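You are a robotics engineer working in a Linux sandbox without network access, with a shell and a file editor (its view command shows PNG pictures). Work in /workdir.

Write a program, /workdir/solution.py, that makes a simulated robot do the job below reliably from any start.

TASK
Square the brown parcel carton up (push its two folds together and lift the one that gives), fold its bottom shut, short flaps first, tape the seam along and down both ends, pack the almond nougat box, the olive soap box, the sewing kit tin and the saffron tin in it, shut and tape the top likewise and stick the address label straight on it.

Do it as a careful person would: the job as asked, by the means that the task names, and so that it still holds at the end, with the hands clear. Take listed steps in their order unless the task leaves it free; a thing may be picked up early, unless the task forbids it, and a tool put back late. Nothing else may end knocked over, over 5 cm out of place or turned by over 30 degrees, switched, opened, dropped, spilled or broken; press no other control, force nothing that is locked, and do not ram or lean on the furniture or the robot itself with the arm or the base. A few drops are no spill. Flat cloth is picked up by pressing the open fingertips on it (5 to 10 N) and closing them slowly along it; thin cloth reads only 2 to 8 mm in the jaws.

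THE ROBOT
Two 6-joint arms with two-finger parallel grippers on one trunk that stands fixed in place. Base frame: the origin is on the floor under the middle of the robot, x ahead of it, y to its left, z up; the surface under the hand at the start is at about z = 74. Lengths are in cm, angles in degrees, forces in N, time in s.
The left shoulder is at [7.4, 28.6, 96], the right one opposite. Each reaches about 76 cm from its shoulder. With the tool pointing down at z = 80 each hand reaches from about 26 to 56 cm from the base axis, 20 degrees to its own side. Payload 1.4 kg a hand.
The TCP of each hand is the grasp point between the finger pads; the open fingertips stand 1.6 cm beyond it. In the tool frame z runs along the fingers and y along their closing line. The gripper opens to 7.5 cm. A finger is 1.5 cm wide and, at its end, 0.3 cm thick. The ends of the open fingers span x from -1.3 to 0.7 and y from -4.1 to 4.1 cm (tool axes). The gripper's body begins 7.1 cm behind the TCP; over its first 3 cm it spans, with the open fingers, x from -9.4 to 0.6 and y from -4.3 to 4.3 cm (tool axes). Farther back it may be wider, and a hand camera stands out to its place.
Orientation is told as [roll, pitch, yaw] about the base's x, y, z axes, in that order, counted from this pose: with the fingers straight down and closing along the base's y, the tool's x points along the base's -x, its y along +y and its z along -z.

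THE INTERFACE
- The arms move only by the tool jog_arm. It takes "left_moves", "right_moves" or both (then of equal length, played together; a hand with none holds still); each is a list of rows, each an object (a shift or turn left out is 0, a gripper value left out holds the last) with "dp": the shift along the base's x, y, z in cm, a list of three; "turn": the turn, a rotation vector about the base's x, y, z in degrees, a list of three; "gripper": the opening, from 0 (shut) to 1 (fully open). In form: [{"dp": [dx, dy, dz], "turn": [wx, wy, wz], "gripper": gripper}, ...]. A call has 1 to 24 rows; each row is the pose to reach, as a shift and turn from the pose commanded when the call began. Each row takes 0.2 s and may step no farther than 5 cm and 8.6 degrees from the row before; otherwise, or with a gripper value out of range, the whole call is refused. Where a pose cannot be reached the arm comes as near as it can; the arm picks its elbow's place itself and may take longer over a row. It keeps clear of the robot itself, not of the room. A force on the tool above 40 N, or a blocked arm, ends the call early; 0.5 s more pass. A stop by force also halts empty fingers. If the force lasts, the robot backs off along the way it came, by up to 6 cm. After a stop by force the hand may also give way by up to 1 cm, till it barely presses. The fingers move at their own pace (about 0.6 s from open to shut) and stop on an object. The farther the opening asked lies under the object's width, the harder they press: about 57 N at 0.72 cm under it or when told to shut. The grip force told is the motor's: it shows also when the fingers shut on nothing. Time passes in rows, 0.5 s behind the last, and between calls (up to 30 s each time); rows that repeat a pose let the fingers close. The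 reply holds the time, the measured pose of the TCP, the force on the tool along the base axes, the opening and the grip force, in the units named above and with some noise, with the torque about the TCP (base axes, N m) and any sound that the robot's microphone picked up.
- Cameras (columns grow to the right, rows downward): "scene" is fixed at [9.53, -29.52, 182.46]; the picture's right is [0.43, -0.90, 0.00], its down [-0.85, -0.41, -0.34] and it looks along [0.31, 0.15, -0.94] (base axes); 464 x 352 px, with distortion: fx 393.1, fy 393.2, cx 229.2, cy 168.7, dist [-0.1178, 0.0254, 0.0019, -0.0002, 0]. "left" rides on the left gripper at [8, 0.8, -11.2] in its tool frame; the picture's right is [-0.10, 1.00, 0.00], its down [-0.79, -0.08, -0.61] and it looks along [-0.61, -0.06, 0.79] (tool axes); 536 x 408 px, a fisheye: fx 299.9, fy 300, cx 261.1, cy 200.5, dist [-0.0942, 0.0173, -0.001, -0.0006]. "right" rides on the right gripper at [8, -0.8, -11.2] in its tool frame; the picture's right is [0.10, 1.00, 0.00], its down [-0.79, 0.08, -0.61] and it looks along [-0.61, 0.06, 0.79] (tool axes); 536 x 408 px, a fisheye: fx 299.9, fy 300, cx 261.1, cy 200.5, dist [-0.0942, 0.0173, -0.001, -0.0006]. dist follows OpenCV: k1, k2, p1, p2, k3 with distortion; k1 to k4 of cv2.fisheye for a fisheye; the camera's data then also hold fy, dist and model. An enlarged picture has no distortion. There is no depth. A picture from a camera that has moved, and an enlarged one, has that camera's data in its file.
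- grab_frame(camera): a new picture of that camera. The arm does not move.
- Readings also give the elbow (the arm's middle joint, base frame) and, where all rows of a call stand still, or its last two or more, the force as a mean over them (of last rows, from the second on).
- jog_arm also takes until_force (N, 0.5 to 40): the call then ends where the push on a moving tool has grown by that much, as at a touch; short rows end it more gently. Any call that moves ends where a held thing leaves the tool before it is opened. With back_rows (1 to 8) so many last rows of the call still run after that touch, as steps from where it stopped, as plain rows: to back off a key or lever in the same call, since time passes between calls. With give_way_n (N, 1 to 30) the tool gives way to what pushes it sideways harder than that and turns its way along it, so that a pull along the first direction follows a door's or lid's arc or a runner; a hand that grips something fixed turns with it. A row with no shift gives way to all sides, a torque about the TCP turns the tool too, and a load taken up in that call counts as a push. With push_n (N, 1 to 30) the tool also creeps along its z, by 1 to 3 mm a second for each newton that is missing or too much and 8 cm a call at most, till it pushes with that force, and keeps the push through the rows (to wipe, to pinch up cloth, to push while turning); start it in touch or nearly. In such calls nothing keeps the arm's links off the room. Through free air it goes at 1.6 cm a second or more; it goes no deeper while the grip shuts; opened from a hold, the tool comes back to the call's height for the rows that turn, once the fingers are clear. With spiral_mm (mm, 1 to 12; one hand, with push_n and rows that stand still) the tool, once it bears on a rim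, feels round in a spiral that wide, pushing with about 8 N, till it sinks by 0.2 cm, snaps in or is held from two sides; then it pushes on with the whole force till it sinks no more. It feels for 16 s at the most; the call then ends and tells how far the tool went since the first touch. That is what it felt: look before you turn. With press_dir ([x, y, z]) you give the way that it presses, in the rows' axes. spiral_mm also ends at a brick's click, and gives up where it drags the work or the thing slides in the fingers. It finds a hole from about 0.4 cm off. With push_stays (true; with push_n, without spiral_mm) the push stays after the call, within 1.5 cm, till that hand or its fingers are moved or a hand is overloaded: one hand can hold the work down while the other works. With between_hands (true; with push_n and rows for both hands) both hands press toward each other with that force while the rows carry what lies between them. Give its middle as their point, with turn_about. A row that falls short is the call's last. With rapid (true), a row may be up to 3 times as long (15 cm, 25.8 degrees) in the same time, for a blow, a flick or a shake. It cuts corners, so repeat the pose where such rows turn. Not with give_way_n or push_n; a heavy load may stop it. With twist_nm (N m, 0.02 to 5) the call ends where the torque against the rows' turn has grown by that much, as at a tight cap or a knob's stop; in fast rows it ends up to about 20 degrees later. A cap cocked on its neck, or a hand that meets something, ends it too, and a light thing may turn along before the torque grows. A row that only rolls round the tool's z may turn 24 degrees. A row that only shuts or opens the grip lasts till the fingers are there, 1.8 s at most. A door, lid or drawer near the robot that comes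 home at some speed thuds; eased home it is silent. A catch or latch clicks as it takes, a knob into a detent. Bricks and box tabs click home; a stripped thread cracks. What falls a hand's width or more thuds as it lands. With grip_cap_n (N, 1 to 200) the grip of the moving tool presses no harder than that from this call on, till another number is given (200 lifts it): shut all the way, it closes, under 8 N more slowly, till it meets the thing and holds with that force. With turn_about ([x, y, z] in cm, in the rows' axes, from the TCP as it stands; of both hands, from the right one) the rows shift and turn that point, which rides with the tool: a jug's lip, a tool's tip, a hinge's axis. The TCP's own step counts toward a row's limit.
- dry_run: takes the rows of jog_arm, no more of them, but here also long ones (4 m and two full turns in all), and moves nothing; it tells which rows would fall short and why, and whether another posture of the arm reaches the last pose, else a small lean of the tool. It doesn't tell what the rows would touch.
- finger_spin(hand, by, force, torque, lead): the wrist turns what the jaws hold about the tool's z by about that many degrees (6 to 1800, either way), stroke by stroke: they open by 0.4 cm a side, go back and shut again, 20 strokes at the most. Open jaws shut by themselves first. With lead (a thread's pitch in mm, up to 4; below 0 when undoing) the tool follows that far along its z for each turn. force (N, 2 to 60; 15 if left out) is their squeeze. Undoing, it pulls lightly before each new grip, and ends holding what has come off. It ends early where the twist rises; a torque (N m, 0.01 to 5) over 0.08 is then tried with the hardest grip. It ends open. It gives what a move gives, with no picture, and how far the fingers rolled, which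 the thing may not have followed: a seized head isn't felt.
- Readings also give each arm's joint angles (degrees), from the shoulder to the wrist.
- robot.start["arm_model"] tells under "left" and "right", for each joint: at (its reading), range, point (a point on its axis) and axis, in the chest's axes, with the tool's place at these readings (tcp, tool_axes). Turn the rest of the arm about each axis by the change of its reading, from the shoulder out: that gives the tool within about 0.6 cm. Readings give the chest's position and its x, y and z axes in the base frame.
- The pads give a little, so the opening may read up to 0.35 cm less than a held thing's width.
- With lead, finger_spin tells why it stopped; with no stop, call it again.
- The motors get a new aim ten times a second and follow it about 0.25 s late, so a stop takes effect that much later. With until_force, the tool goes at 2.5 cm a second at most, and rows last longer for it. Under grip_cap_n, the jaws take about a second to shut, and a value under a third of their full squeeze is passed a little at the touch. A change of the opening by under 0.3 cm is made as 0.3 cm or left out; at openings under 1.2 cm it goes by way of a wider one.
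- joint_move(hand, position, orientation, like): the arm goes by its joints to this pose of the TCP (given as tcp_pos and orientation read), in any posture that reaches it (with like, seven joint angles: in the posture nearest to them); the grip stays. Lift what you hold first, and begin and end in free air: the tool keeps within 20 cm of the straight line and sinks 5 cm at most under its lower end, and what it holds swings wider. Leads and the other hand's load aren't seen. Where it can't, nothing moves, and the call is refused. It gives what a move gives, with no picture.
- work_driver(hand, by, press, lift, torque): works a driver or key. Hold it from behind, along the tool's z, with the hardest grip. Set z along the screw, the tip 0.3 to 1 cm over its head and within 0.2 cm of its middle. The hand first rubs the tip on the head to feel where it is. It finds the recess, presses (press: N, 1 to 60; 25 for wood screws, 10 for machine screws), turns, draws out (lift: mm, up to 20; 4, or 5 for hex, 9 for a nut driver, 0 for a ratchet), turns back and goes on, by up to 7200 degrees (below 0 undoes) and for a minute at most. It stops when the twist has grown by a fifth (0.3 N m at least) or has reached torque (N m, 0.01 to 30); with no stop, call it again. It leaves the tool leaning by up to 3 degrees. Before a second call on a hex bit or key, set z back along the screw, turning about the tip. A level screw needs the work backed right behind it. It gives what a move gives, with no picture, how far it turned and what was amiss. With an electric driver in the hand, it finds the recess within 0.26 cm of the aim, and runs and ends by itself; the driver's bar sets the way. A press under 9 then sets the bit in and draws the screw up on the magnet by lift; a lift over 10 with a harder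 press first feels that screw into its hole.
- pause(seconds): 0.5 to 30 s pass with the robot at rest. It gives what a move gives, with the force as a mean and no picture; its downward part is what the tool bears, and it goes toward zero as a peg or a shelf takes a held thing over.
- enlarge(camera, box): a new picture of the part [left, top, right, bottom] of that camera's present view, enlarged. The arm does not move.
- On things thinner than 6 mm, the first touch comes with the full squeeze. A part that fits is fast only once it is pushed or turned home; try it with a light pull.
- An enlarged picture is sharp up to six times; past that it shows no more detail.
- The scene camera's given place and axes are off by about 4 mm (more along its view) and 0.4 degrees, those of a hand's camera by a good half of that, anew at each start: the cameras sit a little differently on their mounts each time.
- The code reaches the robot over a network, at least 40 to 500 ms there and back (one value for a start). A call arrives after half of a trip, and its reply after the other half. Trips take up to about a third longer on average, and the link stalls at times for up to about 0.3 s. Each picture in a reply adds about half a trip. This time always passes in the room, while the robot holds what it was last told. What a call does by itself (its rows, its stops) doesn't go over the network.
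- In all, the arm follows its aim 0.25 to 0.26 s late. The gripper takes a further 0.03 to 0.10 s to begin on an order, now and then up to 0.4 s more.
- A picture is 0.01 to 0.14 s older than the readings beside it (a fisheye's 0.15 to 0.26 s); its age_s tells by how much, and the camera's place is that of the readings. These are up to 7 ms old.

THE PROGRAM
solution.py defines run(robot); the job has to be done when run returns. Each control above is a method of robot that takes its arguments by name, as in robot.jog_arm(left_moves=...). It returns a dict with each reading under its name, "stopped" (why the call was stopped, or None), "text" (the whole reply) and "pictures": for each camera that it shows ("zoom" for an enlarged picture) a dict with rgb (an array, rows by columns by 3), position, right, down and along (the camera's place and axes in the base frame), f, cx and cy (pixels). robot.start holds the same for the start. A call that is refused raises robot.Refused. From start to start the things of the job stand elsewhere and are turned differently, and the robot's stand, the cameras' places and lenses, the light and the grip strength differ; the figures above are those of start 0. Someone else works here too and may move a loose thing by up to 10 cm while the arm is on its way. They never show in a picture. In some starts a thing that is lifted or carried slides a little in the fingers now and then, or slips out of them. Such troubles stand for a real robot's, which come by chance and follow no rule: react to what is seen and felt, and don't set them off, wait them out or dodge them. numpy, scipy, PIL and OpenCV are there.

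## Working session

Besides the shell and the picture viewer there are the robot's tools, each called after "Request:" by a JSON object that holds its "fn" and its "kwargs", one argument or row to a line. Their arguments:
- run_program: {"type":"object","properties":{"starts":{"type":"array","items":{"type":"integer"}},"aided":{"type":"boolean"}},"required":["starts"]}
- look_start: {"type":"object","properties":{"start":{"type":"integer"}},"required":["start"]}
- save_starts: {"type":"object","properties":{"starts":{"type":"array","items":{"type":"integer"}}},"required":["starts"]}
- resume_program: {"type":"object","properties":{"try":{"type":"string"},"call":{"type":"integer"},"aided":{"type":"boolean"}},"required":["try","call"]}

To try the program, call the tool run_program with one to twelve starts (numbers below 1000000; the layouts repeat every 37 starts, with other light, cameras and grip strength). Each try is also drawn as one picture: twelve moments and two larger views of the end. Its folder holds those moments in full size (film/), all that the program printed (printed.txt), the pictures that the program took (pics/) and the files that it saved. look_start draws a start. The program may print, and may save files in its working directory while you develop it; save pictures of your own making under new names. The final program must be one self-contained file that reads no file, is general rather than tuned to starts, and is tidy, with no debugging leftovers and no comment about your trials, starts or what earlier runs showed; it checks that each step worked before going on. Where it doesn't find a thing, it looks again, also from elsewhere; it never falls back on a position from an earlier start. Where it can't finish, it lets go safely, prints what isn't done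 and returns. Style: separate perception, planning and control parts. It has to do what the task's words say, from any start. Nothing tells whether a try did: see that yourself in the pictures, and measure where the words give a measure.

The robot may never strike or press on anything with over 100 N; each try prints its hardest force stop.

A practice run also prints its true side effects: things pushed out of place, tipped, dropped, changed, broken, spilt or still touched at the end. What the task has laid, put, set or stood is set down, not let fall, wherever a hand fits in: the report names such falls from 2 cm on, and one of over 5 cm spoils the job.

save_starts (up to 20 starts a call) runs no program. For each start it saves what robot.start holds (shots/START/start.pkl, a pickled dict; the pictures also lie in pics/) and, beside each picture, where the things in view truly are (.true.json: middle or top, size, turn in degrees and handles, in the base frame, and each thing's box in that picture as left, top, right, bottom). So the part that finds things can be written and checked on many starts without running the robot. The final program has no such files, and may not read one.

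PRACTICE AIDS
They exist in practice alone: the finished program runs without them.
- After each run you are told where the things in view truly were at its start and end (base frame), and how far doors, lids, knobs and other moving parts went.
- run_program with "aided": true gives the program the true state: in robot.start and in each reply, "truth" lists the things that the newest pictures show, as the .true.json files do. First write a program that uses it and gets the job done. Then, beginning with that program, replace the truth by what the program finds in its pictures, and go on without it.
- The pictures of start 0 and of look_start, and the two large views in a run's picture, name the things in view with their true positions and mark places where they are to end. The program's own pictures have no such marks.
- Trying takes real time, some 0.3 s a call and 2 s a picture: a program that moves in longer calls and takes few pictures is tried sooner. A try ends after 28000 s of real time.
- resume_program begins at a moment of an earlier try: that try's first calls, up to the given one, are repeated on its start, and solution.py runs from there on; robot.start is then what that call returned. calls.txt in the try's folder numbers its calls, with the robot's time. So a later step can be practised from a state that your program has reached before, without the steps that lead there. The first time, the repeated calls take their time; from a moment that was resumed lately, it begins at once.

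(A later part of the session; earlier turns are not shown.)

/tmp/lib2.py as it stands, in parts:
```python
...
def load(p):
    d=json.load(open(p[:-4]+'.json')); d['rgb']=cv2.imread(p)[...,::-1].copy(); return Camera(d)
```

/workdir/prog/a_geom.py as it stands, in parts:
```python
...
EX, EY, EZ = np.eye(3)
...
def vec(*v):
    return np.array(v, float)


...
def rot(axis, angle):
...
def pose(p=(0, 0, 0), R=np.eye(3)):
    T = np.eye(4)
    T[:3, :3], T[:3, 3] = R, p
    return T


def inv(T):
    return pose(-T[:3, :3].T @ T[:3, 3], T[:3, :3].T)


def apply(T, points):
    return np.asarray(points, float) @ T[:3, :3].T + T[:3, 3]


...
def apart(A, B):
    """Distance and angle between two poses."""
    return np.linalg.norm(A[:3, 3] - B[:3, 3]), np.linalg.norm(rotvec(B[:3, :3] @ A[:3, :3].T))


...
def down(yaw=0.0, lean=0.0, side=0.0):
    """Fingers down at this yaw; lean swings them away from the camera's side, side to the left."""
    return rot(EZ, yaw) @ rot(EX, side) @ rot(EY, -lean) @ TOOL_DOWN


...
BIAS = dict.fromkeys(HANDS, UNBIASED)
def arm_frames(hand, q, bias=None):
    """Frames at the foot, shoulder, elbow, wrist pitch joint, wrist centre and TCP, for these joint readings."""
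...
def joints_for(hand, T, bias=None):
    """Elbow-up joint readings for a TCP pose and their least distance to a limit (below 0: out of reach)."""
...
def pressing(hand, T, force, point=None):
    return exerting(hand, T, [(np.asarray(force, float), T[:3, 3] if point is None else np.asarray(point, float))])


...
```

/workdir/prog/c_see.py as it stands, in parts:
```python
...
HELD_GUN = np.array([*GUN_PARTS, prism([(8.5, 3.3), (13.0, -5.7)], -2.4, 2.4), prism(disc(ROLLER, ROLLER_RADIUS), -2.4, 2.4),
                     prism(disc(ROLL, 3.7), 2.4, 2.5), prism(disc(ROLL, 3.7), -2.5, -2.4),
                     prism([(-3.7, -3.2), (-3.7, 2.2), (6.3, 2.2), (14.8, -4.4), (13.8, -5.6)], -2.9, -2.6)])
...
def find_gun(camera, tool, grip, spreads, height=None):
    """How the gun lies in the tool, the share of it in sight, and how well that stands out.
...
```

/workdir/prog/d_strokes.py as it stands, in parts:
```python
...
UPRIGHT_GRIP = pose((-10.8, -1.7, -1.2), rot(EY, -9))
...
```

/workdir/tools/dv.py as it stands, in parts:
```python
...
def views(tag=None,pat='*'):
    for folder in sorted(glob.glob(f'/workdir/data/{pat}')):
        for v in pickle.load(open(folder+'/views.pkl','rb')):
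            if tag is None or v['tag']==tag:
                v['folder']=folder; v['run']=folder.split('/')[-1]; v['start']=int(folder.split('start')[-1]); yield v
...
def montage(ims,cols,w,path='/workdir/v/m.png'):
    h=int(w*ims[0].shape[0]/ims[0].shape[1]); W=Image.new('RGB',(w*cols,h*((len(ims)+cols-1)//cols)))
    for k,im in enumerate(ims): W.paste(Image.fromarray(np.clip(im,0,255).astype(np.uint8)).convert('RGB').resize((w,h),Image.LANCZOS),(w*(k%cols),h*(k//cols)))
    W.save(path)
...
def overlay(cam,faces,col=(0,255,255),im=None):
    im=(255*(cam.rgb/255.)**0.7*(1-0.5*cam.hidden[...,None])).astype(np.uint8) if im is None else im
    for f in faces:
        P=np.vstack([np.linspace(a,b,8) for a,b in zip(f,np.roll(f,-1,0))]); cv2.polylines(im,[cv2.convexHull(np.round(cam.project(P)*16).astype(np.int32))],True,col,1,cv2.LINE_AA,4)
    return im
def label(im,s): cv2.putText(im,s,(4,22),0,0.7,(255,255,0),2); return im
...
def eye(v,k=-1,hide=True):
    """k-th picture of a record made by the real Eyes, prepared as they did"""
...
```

View /workdir/runs/136_start47/film.png

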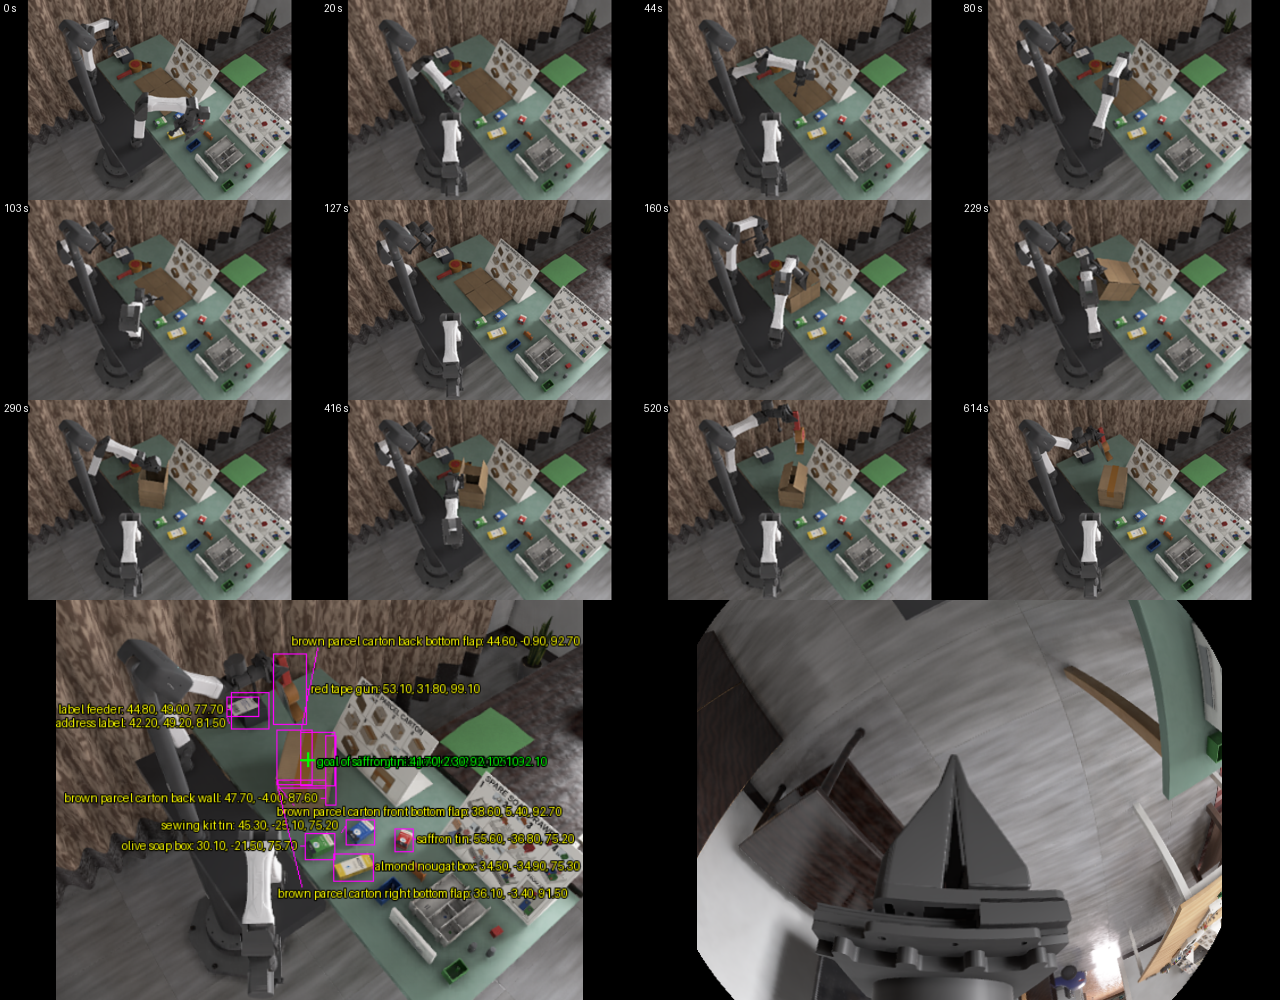

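```bash
cd /workdir; cat tools/tr.py; python3 tools/tr.py 136_start47 165 170 left; python3 tools/tr.py 136_start47 199 203 left;  python3 tools/tr.py 136_start35 152 157 left; python3 tools/tr.py 136_start35 189 199 left
```

```text
exec(open('/tmp/lib.py').read())
# tr.py run first last [hands] [c]
run=sorted(glob.glob(f'/workdir/runs/{sys.argv[1]}'+('' if 'start' in sys.argv[1] else '*')))[-1]; TR=pickle.load(open(run+'/trace.pkl','rb'))
hs=[h for h in HANDS if h[0] in (sys.argv[4] if len(sys.argv)>4 else 'lr')]
for e in TR:
    if int(sys.argv[2])<=e['n']<=int(sys.argv[3]):
        C=np.eye(4)
        if len(sys.argv)>5: C=shifted(inv(Carton(*e['room']['carton']).T),-5.05*EZ)
        s=f"[{e['n']}] t{e['t']:.0f} {e['phase'].split('/')[-1][:10]}"
        for h in hs:
            T,A=C@e['at'][h],C@e['aim'][h]; f=lambda v:','.join(f'{x:.1f}' for x in v); g=lambda v:','.join(f'{x:.0f}' for x in v)
            s+=f" | {h[0]} tip {f(apply(T,(-.3,0,1.6)))} cmd {f(apply(A,(-.3,0,1.6)))} z({f(T[:3,2])}) F {g(C[:3,:3]@e['F'][h])} o{e['opening'][h]}"
        print(s)
[165] t503 pick | l tip 31.9,30.7,75.5 cmd 31.9,30.8,75.3 z(0.0,0.0,-1.0) F 0,1,-0 o2.21
[166] t508 take_gun | l tip 38.4,30.6,96.7 cmd 40.3,30.8,98.8 z(0.5,-0.0,-0.9) F -0,-0,-6 o2.21
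[167] t514 take_gun | l tip 55.3,30.9,110.0 cmd 55.3,30.9,110.0 z(1.0,-0.0,0.2) F 0,1,-2 o2.21
[168] t515 take_gun | l tip 55.3,30.9,109.8 cmd 55.3,30.9,110.0 z(1.0,-0.0,0.2) F 0,0,-3 o2.18
[170] t520 travel | l tip 55.8,14.9,129.0 cmd 55.2,14.9,128.3 z(0.7,-0.7,0.1) F 0,-0,-2 o2.18
[200] t605 travel | l tip 54.3,12.0,124.1 cmd 53.8,11.9,128.0 z(0.7,-0.7,-0.1) F -2,-0,-6 o2.18
[201] t609 travel | l tip 53.7,30.5,109.8 cmd 53.5,30.5,114.8 z(1.0,-0.0,0.1) F 1,0,-2 o2.18
[202] t611 travel | l tip 53.6,30.7,109.2 cmd 53.5,30.7,114.1 z(1.0,-0.0,0.1) F 0,0,-3 o2.18
[203] t614 travel | l tip 53.5,30.7,108.9 cmd 53.3,30.7,113.8 z(1.0,-0.0,0.1) F 0,0,-3 o2.18
[152] t468 pick | l tip 56.5,35.2,75.6 cmd 56.3,35.2,75.3 z(0.1,0.0,-1.0) F -2,-0,0 o2.18
[153] t472 take_gun | l tip 55.3,35.1,96.5 cmd 57.1,35.3,99.3 z(0.4,0.0,-0.9) F 4,1,-3 o2.18
[155] t479 take_gun | l tip 55.5,35.4,116.2 cmd 53.9,35.1,121.3 z(0.9,0.1,0.4) F 1,0,-4 o2.2
[156] t481 take_gun | l tip 55.5,35.5,116.2 cmd 53.9,35.1,121.3 z(0.9,0.1,0.4) F 1,-0,-3 o2.18
[189] t573 return_gun | l tip 53.6,35.0,114.1 cmd 52.6,35.0,119.7 z(1.0,0.1,0.2) F 2,-0,-4 o2.18
[190] t578 return_gun | l tip 46.2,34.9,104.9 cmd 46.8,35.2,106.2 z(0.5,0.0,-0.9) F -2,1,-7 o2.2
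[191] t580 return_gun | l tip 46.3,34.8,105.0 cmd 46.8,35.2,106.2 z(0.5,0.0,-0.9) F -2,0,-6 o2.18
[193] t587 return_gun | l tip 74.0,37.0,98.1 cmd 74.9,37.1,101.0 z(0.9,0.1,-0.4) F 1,1,-2 o2.18
[194] t590 return_gun | l tip 67.6,36.1,97.7 cmd 65.1,36.1,93.4 z(0.7,0.1,-0.7) F -2,-1,4 o2.18
[195] t595 return_gun | l tip 68.3,33.4,94.0 cmd 68.3,33.4,94.0 z(0.7,-0.1,-0.7) F -12,-1,-3 o2.28
[196] t596 return_gun | l tip 67.7,34.5,93.6 cmd 68.3,33.4,94.0 z(0.6,-0.1,-0.8) F -2,-1,0 o5.48
[197] t599 return_gun | l tip 53.9,36.5,82.5 cmd 54.8,35.0,83.3 z(0.1,0.1,-1.0) F 3,1,2 o5.48
[198] t604 travel | l tip 24.3,30.1,105.3 cmd 25.1,29.0,106.8 z(0.5,0.1,-0.9) F 2,-1,3 o5.48
[199] t605 true_up | l tip 25.0,29.0,106.6 cmd 25.1,29.0,106.8 z(0.5,0.0,-0.9) F -2,-0,-3 o5.48
```

```bash
cd /workdir; export OMP_NUM_THREADS=1 OPENBLAS_NUM_THREADS=1; sed -n 166,168p runs/136_start47/calls.txt | cut -c1-300; ls runs/136_start47 runs/136_start47/film; cat > /tmp/t1.py <<'E'
exec(open('/workdir/tools/lib.py').read())
for run,ns in (('136_start47',(166,167,168,170,200,201,202,203)),('136_start35',(153,155,189)),('136_start44',range(155,160)),('136_start39',range(158,163))):
    TR=pickle.load(open(f'/workdir/runs/{run}/trace.pkl','rb')); BIAS.update(pickle.load(open(f'/workdir/runs/{run}/snaps.pkl','rb'))[1]['bias'])
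    for e in TR:
        if e['n'] in ns:
            q=joints_for('left',e['at']['left'])[0]; print(run[-2:],e['n'],q.round(0),joints_for('left',e['aim']['left'])[0].round(0),[f[:3,3].round(0) for f in arm_frames('left',q)[2:]])
BIAS.update(pickle.load(open(f'/workdir/runs/136_start47/snaps.pkl','rb'))[1]['bias'])
for z,lean,x in ((111,90,49.6),(116,118,54),(114,105,52)):
    T=pose((x,30.7,z),down(0,lean)); print(joints_for('left',T),joints_for('left',pressing('left',T,4*EZ)))
E
python3 /tmp/t1.py
```

```text
166 507.7 s jog_arm
167 513.7 s jog_arm
168 515.2 s jog_arm
runs/136_start47:
calls.txt
film
film.png
log.txt
pics
printed.txt
snaps.pkl
solution.py
trace.pkl
views.pkl

runs/136_start47/film:
00_0s.png
01_20s.png
02_44s.png
03_80s.png
04_103s.png
05_127s.png
06_160s.png
07_229s.png
08_290s.png
09_416s.png
10_520s.png
11_614s.png
47 166 [ -1. -10. 114.  45.  88.  -1.] [ -2. -11. 112.  42.  88.  -1.] [array([  5.,  30., 122.]), array([ 30.,  31., 121.]), array([ 34.,  31., 115.]), array([37., 31., 98.])]
47 167 [ -2.  -4. 139. -62.  87.   4.] [ -2.  -4. 139. -62.  87.   4.] [array([  8.,  30., 122.]), array([ 29.,  31., 109.]), array([ 37.,  31., 110.]), array([ 54.,  31., 109.])]
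47 168 [ -2.  -3. 140. -62.  87.   4.] [ -2.  -4. 139. -62.  87.   4.] [array([  8.,  30., 122.]), array([ 29.,  31., 108.]), array([ 37.,  31., 110.]), array([ 54.,  31., 109.])]
47 170 [ 3.  5. 78. -4. 48. 11.] [ 4.  5. 77.  2. 48.  3.] [array([ 12.,  30., 122.]), array([ 36.,  29., 131.]), array([ 43.,  28., 131.]), array([ 55.,  16., 129.])]
47 200 [ 8.  4. 80.  8. 52.  8.] [ 8.  3. 78.  3. 52.  9.] [array([ 12.,  30., 122.]), array([ 35.,  26., 130.]), array([ 42.,  25., 130.]), array([ 53.,  13., 124.])]
47 201 [ -2. -11. 138. -47.  86.   3.] [ -2. -12. 137. -53.  86.   2.] [array([  5.,  30., 121.]), array([ 28.,  31., 111.]), array([ 35.,  31., 112.]), array([ 52.,  31., 109.])]
47 202 [ -2. -10. 139. -48.  87.   3.] [ -2. -12. 138. -54.  87.   3.] [array([  5.,  30., 121.]), array([ 28.,  31., 111.]), array([ 35.,  31., 112.]), array([ 52.,  31., 109.])]
47 203 [ -2. -11. 139. -47.  86.   3.] [ -2. -12. 138. -54.  86.   3.] [array([  5.,  30., 121.]), array([ 28.,  31., 111.]), array([ 35.,  31., 111.]), array([ 52.,  31., 108.])]
35 153 [-6. 33. 63. 56. 90.  3.] [-6. 32. 62. 53. 91.  3.] [array([ 23.,  32., 118.]), array([ 47.,  34., 121.]), array([ 51.,  35., 115.]), array([54., 35., 98.])]
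35 155 [ -6.   4. 133. -73.  91.   4.] [ -6.   2. 132. -80.  91.   3.] [array([ 10.,  30., 122.]), array([ 31.,  33., 109.]), array([ 37.,  33., 112.]), array([ 54.,  35., 115.])]
35 189 [ -6.  -7. 135. -52.  90.   4.] [ -6.  -9. 133. -59.  90.   3.] [array([  5.,  30., 122.]), array([ 28.,  32., 112.]), array([ 35.,  33., 114.]), array([ 52.,  35., 113.])]
44 155 [  8.  36. 108.  34.  91.  14.] [  8.  36. 107.  34.  91.  14.] [array([ 24.,  28., 117.]), array([ 43.,  25., 101.]), array([44., 25., 94.]), array([39., 25., 77.])]
44 156 [  9.   4. 101.  46.  95.  15.] [  9.   3. 100.  42.  96.  13.] [array([ 11.,  29., 122.]), array([ 36.,  26., 122.]), array([ 39.,  25., 115.]), array([43., 25., 98.])]
44 158 [ 10.   1. 135. -75. 100.   2.] [ 10.   0. 133. -82.  99.   1.] [array([  9.,  30., 122.]), array([ 30.,  26., 109.]), array([ 37.,  25., 112.]), array([ 54.,  25., 115.])]
44 159 [ 10.   1. 135. -76. 100.   2.] [ 10.   0. 133. -82.  99.   1.] [array([ 10.,  30., 122.]), array([ 31.,  26., 108.]), array([ 37.,  25., 112.]), array([ 54.,  25., 115.])]
39 158 [ -7.  32. 116.  35.  92.  -4.] [ -7.  33. 116.  35.  92.  -4.] [array([ 21.,  32., 119.]), array([ 38.,  35., 101.]), array([38., 35., 94.]), array([34., 35., 77.])]
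39 159 [ -8.   1. 105.  49.  88.  -3.] [ -8.  -0. 104.  47.  87.  -3.] [array([  7.,  30., 123.]), array([ 32.,  34., 122.]), array([ 36.,  35., 115.]), array([39., 35., 98.])]
39 161 [ -8.   7. 130. -71.  84.   9.] [ -8.   6. 129. -78.  85.   9.] [array([ 10.,  31., 123.]), array([ 31.,  34., 109.]), array([ 37.,  35., 112.]), array([ 54.,  35., 115.])]
39 162 [ -8.   7. 130. -71.  84.   9.] [ -8.   6. 129. -78.  85.   9.] [array([ 10.,  31., 123.]), array([ 31.,  34., 109.]), array([ 37.,  35., 112.]), array([ 54.,  35., 115.])]
(array([ -1.24, -19.45, 134.68, -29.18,  88.76,   1.53]), np.float64(32.317751514246254)) (array([ -1.24, -20.59, 133.29, -34.68,  88.76,   1.53]), np.float64(33.714459105230816))
(array([ -1.07,  -0.8 , 136.39, -77.53,  89.06,   2.02]), np.float64(10.468688943252957)) (array([ -1.07,  -2.08, 135.11, -82.87,  89.09,   2.02]), np.float64(5.133323221600861))
(array([ -1.16, -11.88, 137.33, -54.39,  88.88,   1.82]), np.float64(29.667733185649155)) (array([ -1.16, -13.1 , 135.96, -59.97,  88.9 ,   1.82]), np.float64(28.028943163238353))
```

```bash
cd /workdir; grep -H "blocked" runs/1[0-3]*/log.txt | sed -E 's/runs\///; s/\/log.txt: +STOP//; s/stopped in//; s/: the arm was blocked.*//' | awk '{print}' | tail -40
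```

```text
130_start22 99 roll/roll  row 15 (left hand)
130_start22 101 roll/roll  row 4 (left hand)
130_start22 105 _run_code/tape_seam  row 15 (right hand)
130_start22 106 roll/roll  row 3 (left hand)
130_start22 108 roll/roll  row 4 (left hand)
132_start22 229 turn_over/lay_down  row 10 (left hand)
132_start35 163 roll/roll  row 20 (left hand)
132_start4 211 turn_over/lay_down  row 14 (left hand)
132_start4 212 turn_over/lay_down  row 20 (left hand)
132_start7 185 return_gun/travel  row 24 (left hand)
133_start41 17 square_up/pop  row 3 (left hand)
133_start47 122 tape_seam/take_gun  row 4 (left hand)
133_start47 184 return_gun/travel  row 12 (left hand)
133_start47 361 tape_seam/take_gun  row 24 (left hand)
133_start47 422 return_gun/travel  row 15 (left hand)
133_start47 423 return_gun/travel  row 5 (left hand)
133_start47 424 return_gun/travel  row 5 (left hand)
134_start35 341 tape_seam/return_gun  row 18 (left hand)
134_start41 156 return_gun/travel  row 24 (left hand)
136_start35 195 tape_seam/return_gun  row 18 (left hand)
136_start47 167 tape_seam/take_gun  row 24 (left hand)
136_start47 201 return_gun/travel  row 13 (left hand)
136_start47 202 return_gun/travel  row 5 (left hand)
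136_start47 203 return_gun/travel  row 5 (left hand)
```

```bash
cd /workdir; export OMP_NUM_THREADS=1 OPENBLAS_NUM_THREADS=1; cat > /tmp/t1.py <<'E'
exec(open('/workdir/tools/lib.py').read())
for run in ('136_start47','136_start35','136_start44','136_start39','136_start54'):
    TR=pickle.load(open(f'/workdir/runs/{run}/trace.pkl','rb')); BIAS.update(pickle.load(open(f'/workdir/runs/{run}/snaps.pkl','rb'))[1]['bias']); k=0
    for e in TR:
        if e['weight']['left'] and ('travel' in e['phase'] or 'true_up' in e['phase'] or 'first_wall' in e['phase']) or 'take_gun' in e['phase']:
            q=joints_for('left',e['at']['left'])[0]; k+=1
            if k<(14 if '47' in run else 9) and not 'travel' in e['phase'].split('/')[0]+'x' or '47' in run: print(run[-2:],e['n'],e['phase'],q.round(0),(q-joints_for('left',e['aim']['left'])[0]).round(1),np.round(apart(e['at']['left'],e['aim']['left']),1),e['F']['left'])
E
python3 /tmp/t1.py
```

```text
47 163 take_gun/pick [ -1.  21. 131.  24.  90.  -1.] [ 0.2 -0.6 -0.2  0.5 -0.   0.4] [0.3 0.4] [ 0.1 -0.7  1.2]
47 165 take_gun/pick [ -1.  21. 131.  23.  90.  -1.] [ 0.2 -0.5  0.2  0.2  0.1  0.3] [0.2 0.2] [ 0.2  1.  -0.4]
47 166 tape_seam/take_gun [ -1. -10. 114.  45.  88.  -1.] [0.3 1.4 1.4 3.2 0.  0.5] [2.6 6. ] [-0.1 -0.3 -6. ]
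47 167 tape_seam/take_gun [ -2.  -4. 139. -62.  87.   4.] [0. 0. 0. 0. 0. 0.] [0. 0.] [ 0.5  0.6 -2.2]
47 168 tape_seam/take_gun [ -2.  -3. 140. -62.  87.   4.] [ 0.   0.4  0.2 -0.6  0.   0.1] [0.2 0.1] [ 0.4  0.5 -2.8]
47 170 tape_seam/travel [ 3.  5. 78. -4. 48. 11.] [-0.7  0.7  1.5 -6.5 -0.3  7.7] [0.8 5.8] [ 0.1 -0.5 -1.8]
47 171 travel/true_up [ 4.  6. 77.  7. 48.  3.] [-0.   1.6  0.8  4.5 -0.3  0.2] [3.5 7.1] [-3.4  0.5 -8.6]
47 173 tape_seam/travel [ 4.  6. 77.  7. 48.  3.] [-0.   1.7  0.7  4.6 -0.4  0.2] [3.5 7.1] [-0.5  0.  -5. ]
47 175 first_wall/roll [ 4.  6. 77.  7. 48.  3.] [-0.   1.7  0.7  4.6 -0.4  0.2] [3.4 7.1] [-1.1  0.1 -3.8]
47 177 first_wall/roll [-13.  37.  69. -16.  31.  42.] [ 0.2  0.7  1.8  1.4  0.7 -2.3] [2.3 2.3] [-2.7 -0.6 -4.7]
47 180 first_wall/roll [-12.  38.  89. -38.  31.  44.] [-2.   1.7 -0.2 -3.8  4.3 -6.7] [ 3.7 10.8] [ 6.5  4.9 -3.5]
47 200 park/travel [ 8.  4. 80.  8. 52.  8.] [ 0.2  1.1  1.7  4.6  0.8 -1. ] [3.8 6.8] [-1.6 -0.1 -5.7]
47 201 return_gun/travel [ -2. -11. 138. -47.  86.   3.] [0.  1.3 1.4 6.2 0.  0.3] [4.8 8.9] [ 0.6  0.1 -1.8]
47 202 return_gun/travel [ -2. -10. 139. -48.  87.   3.] [-0.   1.3  1.4  6.2  0.   0.3] [4.8 8.9] [ 0.2  0.1 -2.7]
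47 203 return_gun/travel [ -2. -11. 139. -47.  86.   3.] [0.  1.3 1.4 6.1 0.  0.3] [4.7 8.9] [ 0.   0.1 -2.6]
35 150 take_gun/pick [-6. 70. 41. 62. 91.  3.] [-0.   0.2 -0.9  0.5 -0.  -0.2] [0.3 0.3] [-3.5 -0.8  1. ]
35 152 take_gun/pick [-6. 70. 42. 62. 90.  3.] [-0.  -0.  -0.6  0.1 -0.1 -0.1] [0.4 0.5] [-2.3 -0.3  0.5]
35 153 tape_seam/take_gun [-6. 33. 63. 56. 90.  3.] [-0.1  1.7  1.5  3.1 -0.4  0.1] [3.2 6.3] [ 3.5  0.9 -3.2]
35 155 tape_seam/take_gun [ -6.   4. 133. -73.  91.   4.] [-0.2  1.3  1.4  7.1  0.1  0.4] [5.2 9.8] [ 0.6  0.3 -3.6]
35 156 tape_seam/take_gun [ -6.   4. 133. -73.  91.   4.] [-0.3  1.3  1.4  7.1  0.   0.4] [5.2 9.8] [ 0.9 -0.2 -2.6]
35 158 tape_seam/travel [  2.   9.  86. -18.  48.  17.] [-0.3  0.9  2.5  4.  -0.5  0.1] [4.1 7.4] [-3.1  0.5 -6.2]
35 160 tape_seam/travel [  2.   9.  86. -18.  48.  17.] [-0.3  1.   2.4  4.  -0.6  0.1] [4.1 7.4] [-1.6  0.7 -5.5]
35 162 first_wall/roll [  2.   9.  86. -18.  48.  17.] [-0.2  0.9  2.4  4.  -0.4  0.1] [4.1 7.4] [-0.8 -0.2 -4.6]
44 153 take_gun/pick [  8.  35. 108.  34.  91.  14.] [-0.  -0.7  0.4 -0.   0.2  0.9] [0.2 1. ] [-0.4  0.2  0.9]
44 155 take_gun/pick [  8.  36. 108.  34.  91.  14.] [ 0.  -0.5  0.5 -0.3 -0.   0.6] [0.1 0.7] [ 1.2 -0.2  0.3]
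44 156 tape_seam/take_gun [  9.   4. 101.  46.  95.  15.] [-0.3  1.3  1.2  3.1 -0.8  1.1] [2.6 5.8] [ 1.4 -0.1 -4.4]
44 158 tape_seam/take_gun [ 10.   1. 135. -75. 100.   2.] [-0.1  0.4  2.1  7.3  0.4  1.4] [5.  9.7] [-2.1  0.8 -4.1]
44 159 tape_seam/take_gun [ 10.   1. 135. -76. 100.   2.] [-0.1  0.7  2.1  6.9  0.4  1.3] [5.  9.6] [-1.1 -0.5 -4.3]
44 161 tape_seam/travel [  4.   1.  96. -20.  52.  17.] [ 0.   1.   2.1  4.9 -0.3  0.6] [4.3 8.4] [ 0.2  0.  -6.1]
44 163 tape_seam/travel [  4.   1.  96. -20.  52.  17.] [-0.   1.   2.   4.9 -0.4  0.6] [4.2 8.3] [ 0.3 -0.9 -4.8]
44 165 first_wall/roll [  4.   1.  96. -20.  52.  17.] [-0.   1.   2.   4.9 -0.4  0.6] [4.1 8.3] [-0.6  0.6 -5. ]
39 156 take_gun/pick [ -7.  32. 116.  35.  92.  -3.] [ 0.1 -0.8  0.   0.4  0.   0.1] [0.4 0.4] [-0.3 -0.6  0.9]
39 158 take_gun/pick [ -7.  32. 116.  35.  92.  -4.] [ 0.1 -0.5  0.2  0.3  0.2 -0. ] [0.2 0.2] [-1.1 -0.5  0.5]
39 159 tape_seam/take_gun [ -8.   1. 105.  49.  88.  -3.] [0.1 1.3 1.1 2.7 0.1 0. ] [2.3 5.1] [ 3.3  0.2 -1.3]
39 161 tape_seam/take_gun [ -8.   7. 130. -71.  84.   9.] [-0.3  1.1  1.4  7.1 -0.5  0.1] [5.  9.7] [-2.1 -0.3 -2.8]
39 162 tape_seam/take_gun [ -8.   7. 130. -71.  84.   9.] [-0.3  1.3  1.4  6.9 -0.4  0.4] [5.  9.6] [-0.8  0.4 -3.3]
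39 164 tape_seam/travel [  3.   7.  90. -16.  52.  18.] [-0.   1.4  2.4  3.9 -0.   0.2] [4.5 7.8] [-1.1 -0.1 -4.5]
39 166 tape_seam/travel [  3.   7.  90. -16.  51.  18.] [-0.   1.4  2.3  3.8 -0.1  0.2] [4.4 7.7] [-0.4  0.1 -5.2]
39 168 first_wall/roll [  3.   7.  90. -16.  51.  18.] [ 0.   1.4  2.2  3.9 -0.1  0.1] [4.4 7.6] [-0.8  0.9 -5.3]
54 150 take_gun/pick [15. 57. 66. 53. 90. 16.] [-0.  -0.6  0.2  0.   0.3  0.3] [0.4 0.5] [-0.9  1.   0.8]
54 152 take_gun/pick [15. 58. 66. 52. 90. 15.] [-0.1 -0.5  0.5 -0.4  0.   0. ] [0.2 0.3] [2.6 0.  0.9]
54 153 tape_seam/take_gun [17. 23. 78. 49. 96. 16.] [-0.2  1.8  1.1  2.9 -1.2  0.3] [2.9 6. ] [ 2.5 -0.8 -3.2]
54 155 tape_seam/take_gun [ 22.   5. 132. -79. 107.  -6.] [0.2 1.7 1.4 6.  1.2 0.5] [4.9 9. ] [-0.4  0.4 -4.3]
54 156 tape_seam/take_gun [ 22.   5. 132. -79. 107.  -6.] [0.1 1.7 1.5 6.  1.1 0.5] [5.  9.1] [ 0.6 -0.6 -3.8]
54 158 tape_seam/travel [ 13.  24.  66. -12.  54.  12.] [ 0.2  1.2  1.6  4.8 -0.1  0.2] [4.4 7.8] [-4.3  0.7 -7. ]
54 160 tape_seam/travel [ 13.  24.  66. -12.  54.  12.] [ 0.1  1.3  1.5  4.9 -0.2  0.2] [4.3 7.8] [-1.8 -0.5 -5.8]
54 162 first_wall/roll [ 13.  24.  66. -12.  54.  12.] [ 0.1  1.3  1.5  4.9 -0.2  0.2] [4.3 7.8] [-2.2 -0.3 -5.2]
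```

```bash
cd /workdir; export OMP_NUM_THREADS=1 OPENBLAS_NUM_THREADS=1; python3 tools/tr.py 136_start54 158 170 l; cat > /tmp/t1.py <<'E'
exec(open('/workdir/tools/dv.py').read())
ims=[]
for v in views('sight_gun','136_start54'):
    if v['n'] in (163,165):
        cam=eye(v,hide=False); G=v['at']['left']@inv(pose((-9.6,-1.2,0.3),rot(EY,-7))); ims.append(cv2.resize(label(overlay(cam,apply(G,HELD_GUN[:2])),str(v['n'])),(536,408)))
for v in views('gun_grip','136*'):
    if v['n']>170: continue
    cam=eye(v); g,share,c=find_gun(cam,v['at']['left'],UPRIGHT_GRIP,vec(2,.1,.6,1,6,1)); cam.hidden[:]=0
    ims.append(label(overlay(cam,apply(v['at']['left']@inv(g),HELD_GUN[:1])),f"{v['start']} {share:.2f} {c:.2f} {cam.grey}"))
montage(ims,3,450)
E
python3 /tmp/t1.py
```

```text
[158] t462 travel | l tip 63.5,5.8,125.0 cmd 62.7,6.2,129.4 z(0.7,-0.7,0.1) F -4,1,-7 o2.18
[160] t471 travel | l tip 63.5,5.8,125.0 cmd 62.7,6.2,129.4 z(0.7,-0.7,0.1) F -2,-0,-6 o2.18
[161] t474 tape_seam | l tip 63.5,5.8,125.0 cmd 62.7,6.2,129.4 z(0.7,-0.7,0.1) F -2,1,-4 o2.18
[162] t476 roll | l tip 63.5,5.8,125.0 cmd 62.7,6.2,129.4 z(0.7,-0.7,0.1) F -2,-0,-5 o2.18
[164] t480 roll | l tip 76.5,16.5,112.7 cmd 76.2,16.5,115.1 z(0.7,-0.7,0.1) F -12,0,-7 o2.18
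[166] t483 roll | l tip 77.7,17.5,104.4 cmd 77.6,17.9,107.3 z(0.7,-0.7,0.1) F 2,-1,-3 o2.18
[167] t486 roll | l tip 75.5,15.4,102.5 cmd 74.0,13.0,105.5 z(0.7,-0.7,0.1) F 6,2,-4 o2.18
[168] t488 roll | l tip 73.8,13.0,107.6 cmd 72.8,12.1,111.1 z(0.7,-0.7,0.1) F 1,-0,-3 o2.18
[169] t490 back_off | l tip 73.3,12.3,108.3 cmd 72.8,12.1,111.1 z(0.7,-0.7,0.1) F 1,1,-3 o2.18
[170] t493 back_off | l tip 73.1,12.5,116.7 cmd 72.5,12.3,119.8 z(0.7,-0.7,0.1) F -6,0,-6 o2.18
```

View /workdir/v/m.png

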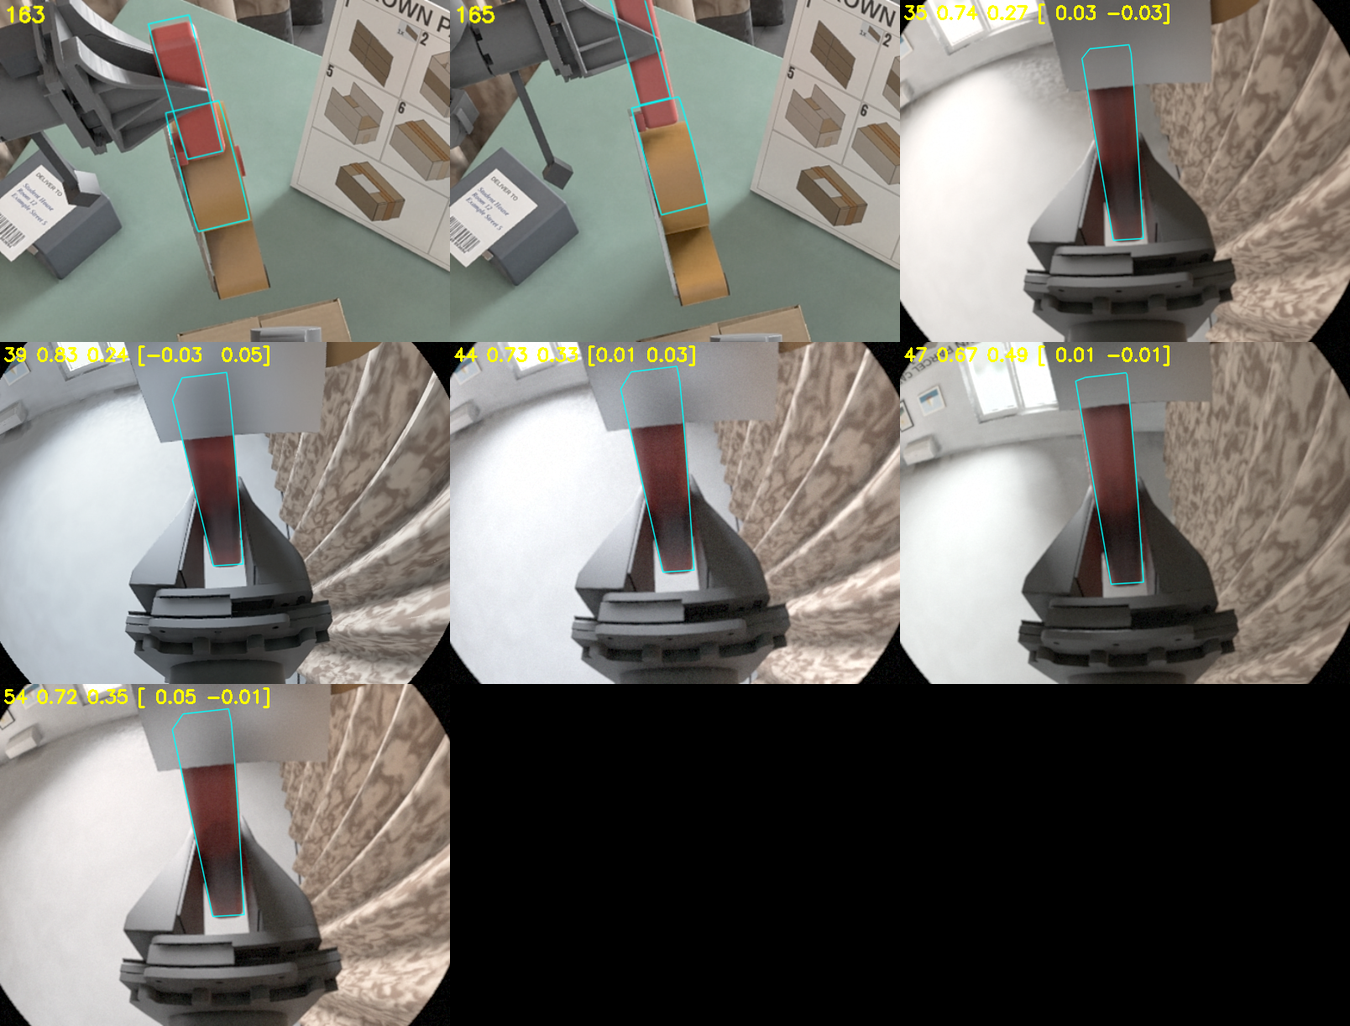

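```bash
cd /workdir; export OMP_NUM_THREADS=1 OPENBLAS_NUM_THREADS=1; cat > /tmp/t1.py <<'E'
exec(open('/workdir/tools/dv.py').read())
run='136_start54'; TR=pickle.load(open(f'/workdir/runs/{run}/trace.pkl','rb')); BIAS.update(pickle.load(open(f'/workdir/runs/{run}/snaps.pkl','rb'))[1]['bias'])
for e in TR:
    if e['n'] in (162,164,166,167,168,201,203,204,205):
        print(e['n'],e['at']['left'][:3,3],joints_for('left',e['at']['left']),joints_for('left',e['aim']['left']),e['room']['carton'][0])
for v in views('sight_gun',run):
    if v['n'] in (163,165,202): print(v['n'],v['at']['left'][:3,3],v['truth']['red tape gun'])
E
python3 /tmp/t1.py; grep -E "^(16[0-9]) " runs/136_start54/calls.txt
```

```text
162 [ 62.45   6.92 124.5 ] (array([ 12.81,  24.38,  65.58, -12.16,  54.39,  12.45]), 31.06285191160464) (array([ 12.68,  23.05,  64.12, -17.04,  54.55,  12.25]), 29.36704816581063) [ 48.95  -5.9  -48.25  90.  ]
164 [ 75.23  17.4  112.3 ] (array([ -1.2 ,  62.92,  28.2 , -12.23,  45.06,  50.01]), 2.439333490275871) (array([ -1.27,  63.25,  25.06, -13.23,  45.25,  52.53]), 1.4899020473667832) [ 48.95  -5.9  -48.25  90.  ]
166 [ 76.4   18.44 104.  ] (array([ -2.19,  66.6 ,  41.46, -30.71,  44.9 ,  53.95]), 8.967292393246566) (array([ -2.45,  65.44,  41.06, -34.02,  45.63,  56.84]), 8.710236153552827) [ 48.95  -5.9  -48.25  90.  ]
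167 [ 74.24  16.36 102.15] (array([ -0.55,  60.9 ,  55.09, -35.67,  44.75,  55.76]), 19.869278296970847) (array([  1.08,  58.55,  55.58, -37.23,  42.8 ,  61.87]), 20.342007261825387) [ 48.95  -5.9  -48.25  90.  ]
168 [ 72.52  13.96 107.28] (array([  1.47,  54.47,  55.58, -29.77,  44.41,  56.43]), 20.340431990712005) (array([  2.  ,  52.43,  54.59, -30.67,  43.61,  60.6 ]), 19.399017226046013) [ 48.95  -5.9  -48.25  90.  ]
201 [ 75.78  17.27 110.47] (array([ -0.86,  62.27,  33.97, -17.23,  47.04,  51.87]), 4.777189888886596) (array([ -1.12,  60.83,  31.61, -19.65,  47.01,  54.68]), 3.7297127272438217) [ 48.95  -5.9  -48.85  90.  ]
203 [ 75.84  17.64 103.1 ] (array([ -1.3 ,  63.91,  48.92, -35.26,  46.73,  54.82]), 14.419747365185572) (array([ -1.43,  62.4 ,  49.24, -39.01,  47.37,  57.54]), 14.680986543452661) [ 48.95  -5.9  -48.85  90.  ]
204 [ 73.86  16.21 101.52] (array([ -0.01,  58.81,  61.37, -40.7 ,  47.56,  55.58]), 26.285884400014012) (array([  2.13,  56.67,  61.49, -41.34,  44.47,  62.27]), 26.415193902911966) [ 48.95  -5.9  -48.85  90.  ]
205 [ 73.82  16.03 106.3 ] (array([  0.21,  55.19,  56.72, -32.07,  47.78,  54.52]), 21.457667975247844) (array([  2.12,  53.11,  55.43, -32.06,  44.4 ,  61.54]), 20.20087415800559) [ 48.95  -5.9  -48.85  90.  ]
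163 [ 62.45   6.92 124.5 ] {'name': 'red tape gun', 'centre': [62.1, 7.0, 114.9], 'size': [30.7, 12.5, 5.8], 'yaw': -133.0, 'tilt': 89, 'foot_top_z': [99.0, 130.7], 'handles': [[61.4, 6.5, 124.3]]}
165 [ 75.23  17.4  112.3 ] {'name': 'red tape gun', 'centre': [70.1, 13.6, 101.4], 'size': [30.7, 12.5, 5.8], 'yaw': -141.0, 'tilt': 92, 'foot_top_z': [86.1, 116.7], 'handles': [[74.4, 17.0, 109.2]]}
202 [ 75.78  17.27 110.47] {'name': 'red tape gun', 'centre': [70.8, 13.2, 102.8], 'size': [30.7, 12.5, 5.8], 'yaw': -139.0, 'tilt': 91, 'foot_top_z': [87.4, 118.3], 'handles': [[74.8, 16.6, 110.8]]}
160 471.0 s jog_arm
161 474.5 s jog_arm
162 475.8 s jog_arm
163 476.1 s enlarge
164 480.2 s jog_arm
165 480.4 s enlarge
166 483.3 s jog_arm
167 485.6 s jog_arm
168 487.5 s jog_arm
169 490.3 s jog_arm
```

```bash
cd /workdir; ls; wc -l prog/*.py; cat build.sh
```

```text
__pycache__
build.sh
data
dev
mk.sh
mont.py
pics
prog
res.py
runs
shots
solution.py
src
start0
tools
v
   219 prog/a_geom.py
   130 prog/b_things.py
   541 prog/c_see.py
   185 prog/d_plan.py
   498 prog/d_strokes.py
   172 prog/e_control.py
   216 prog/f_eyes.py
   611 prog/g_job.py
    28 prog/h_main.py
  2600 total
#!/bin/bash
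# build.sh [extra dev files...] ; stdin is put before the dev files
cd /workdir; cat prog/[a-h]_*.py - "$@" > solution.py; python3 -m py_compile solution.py
```

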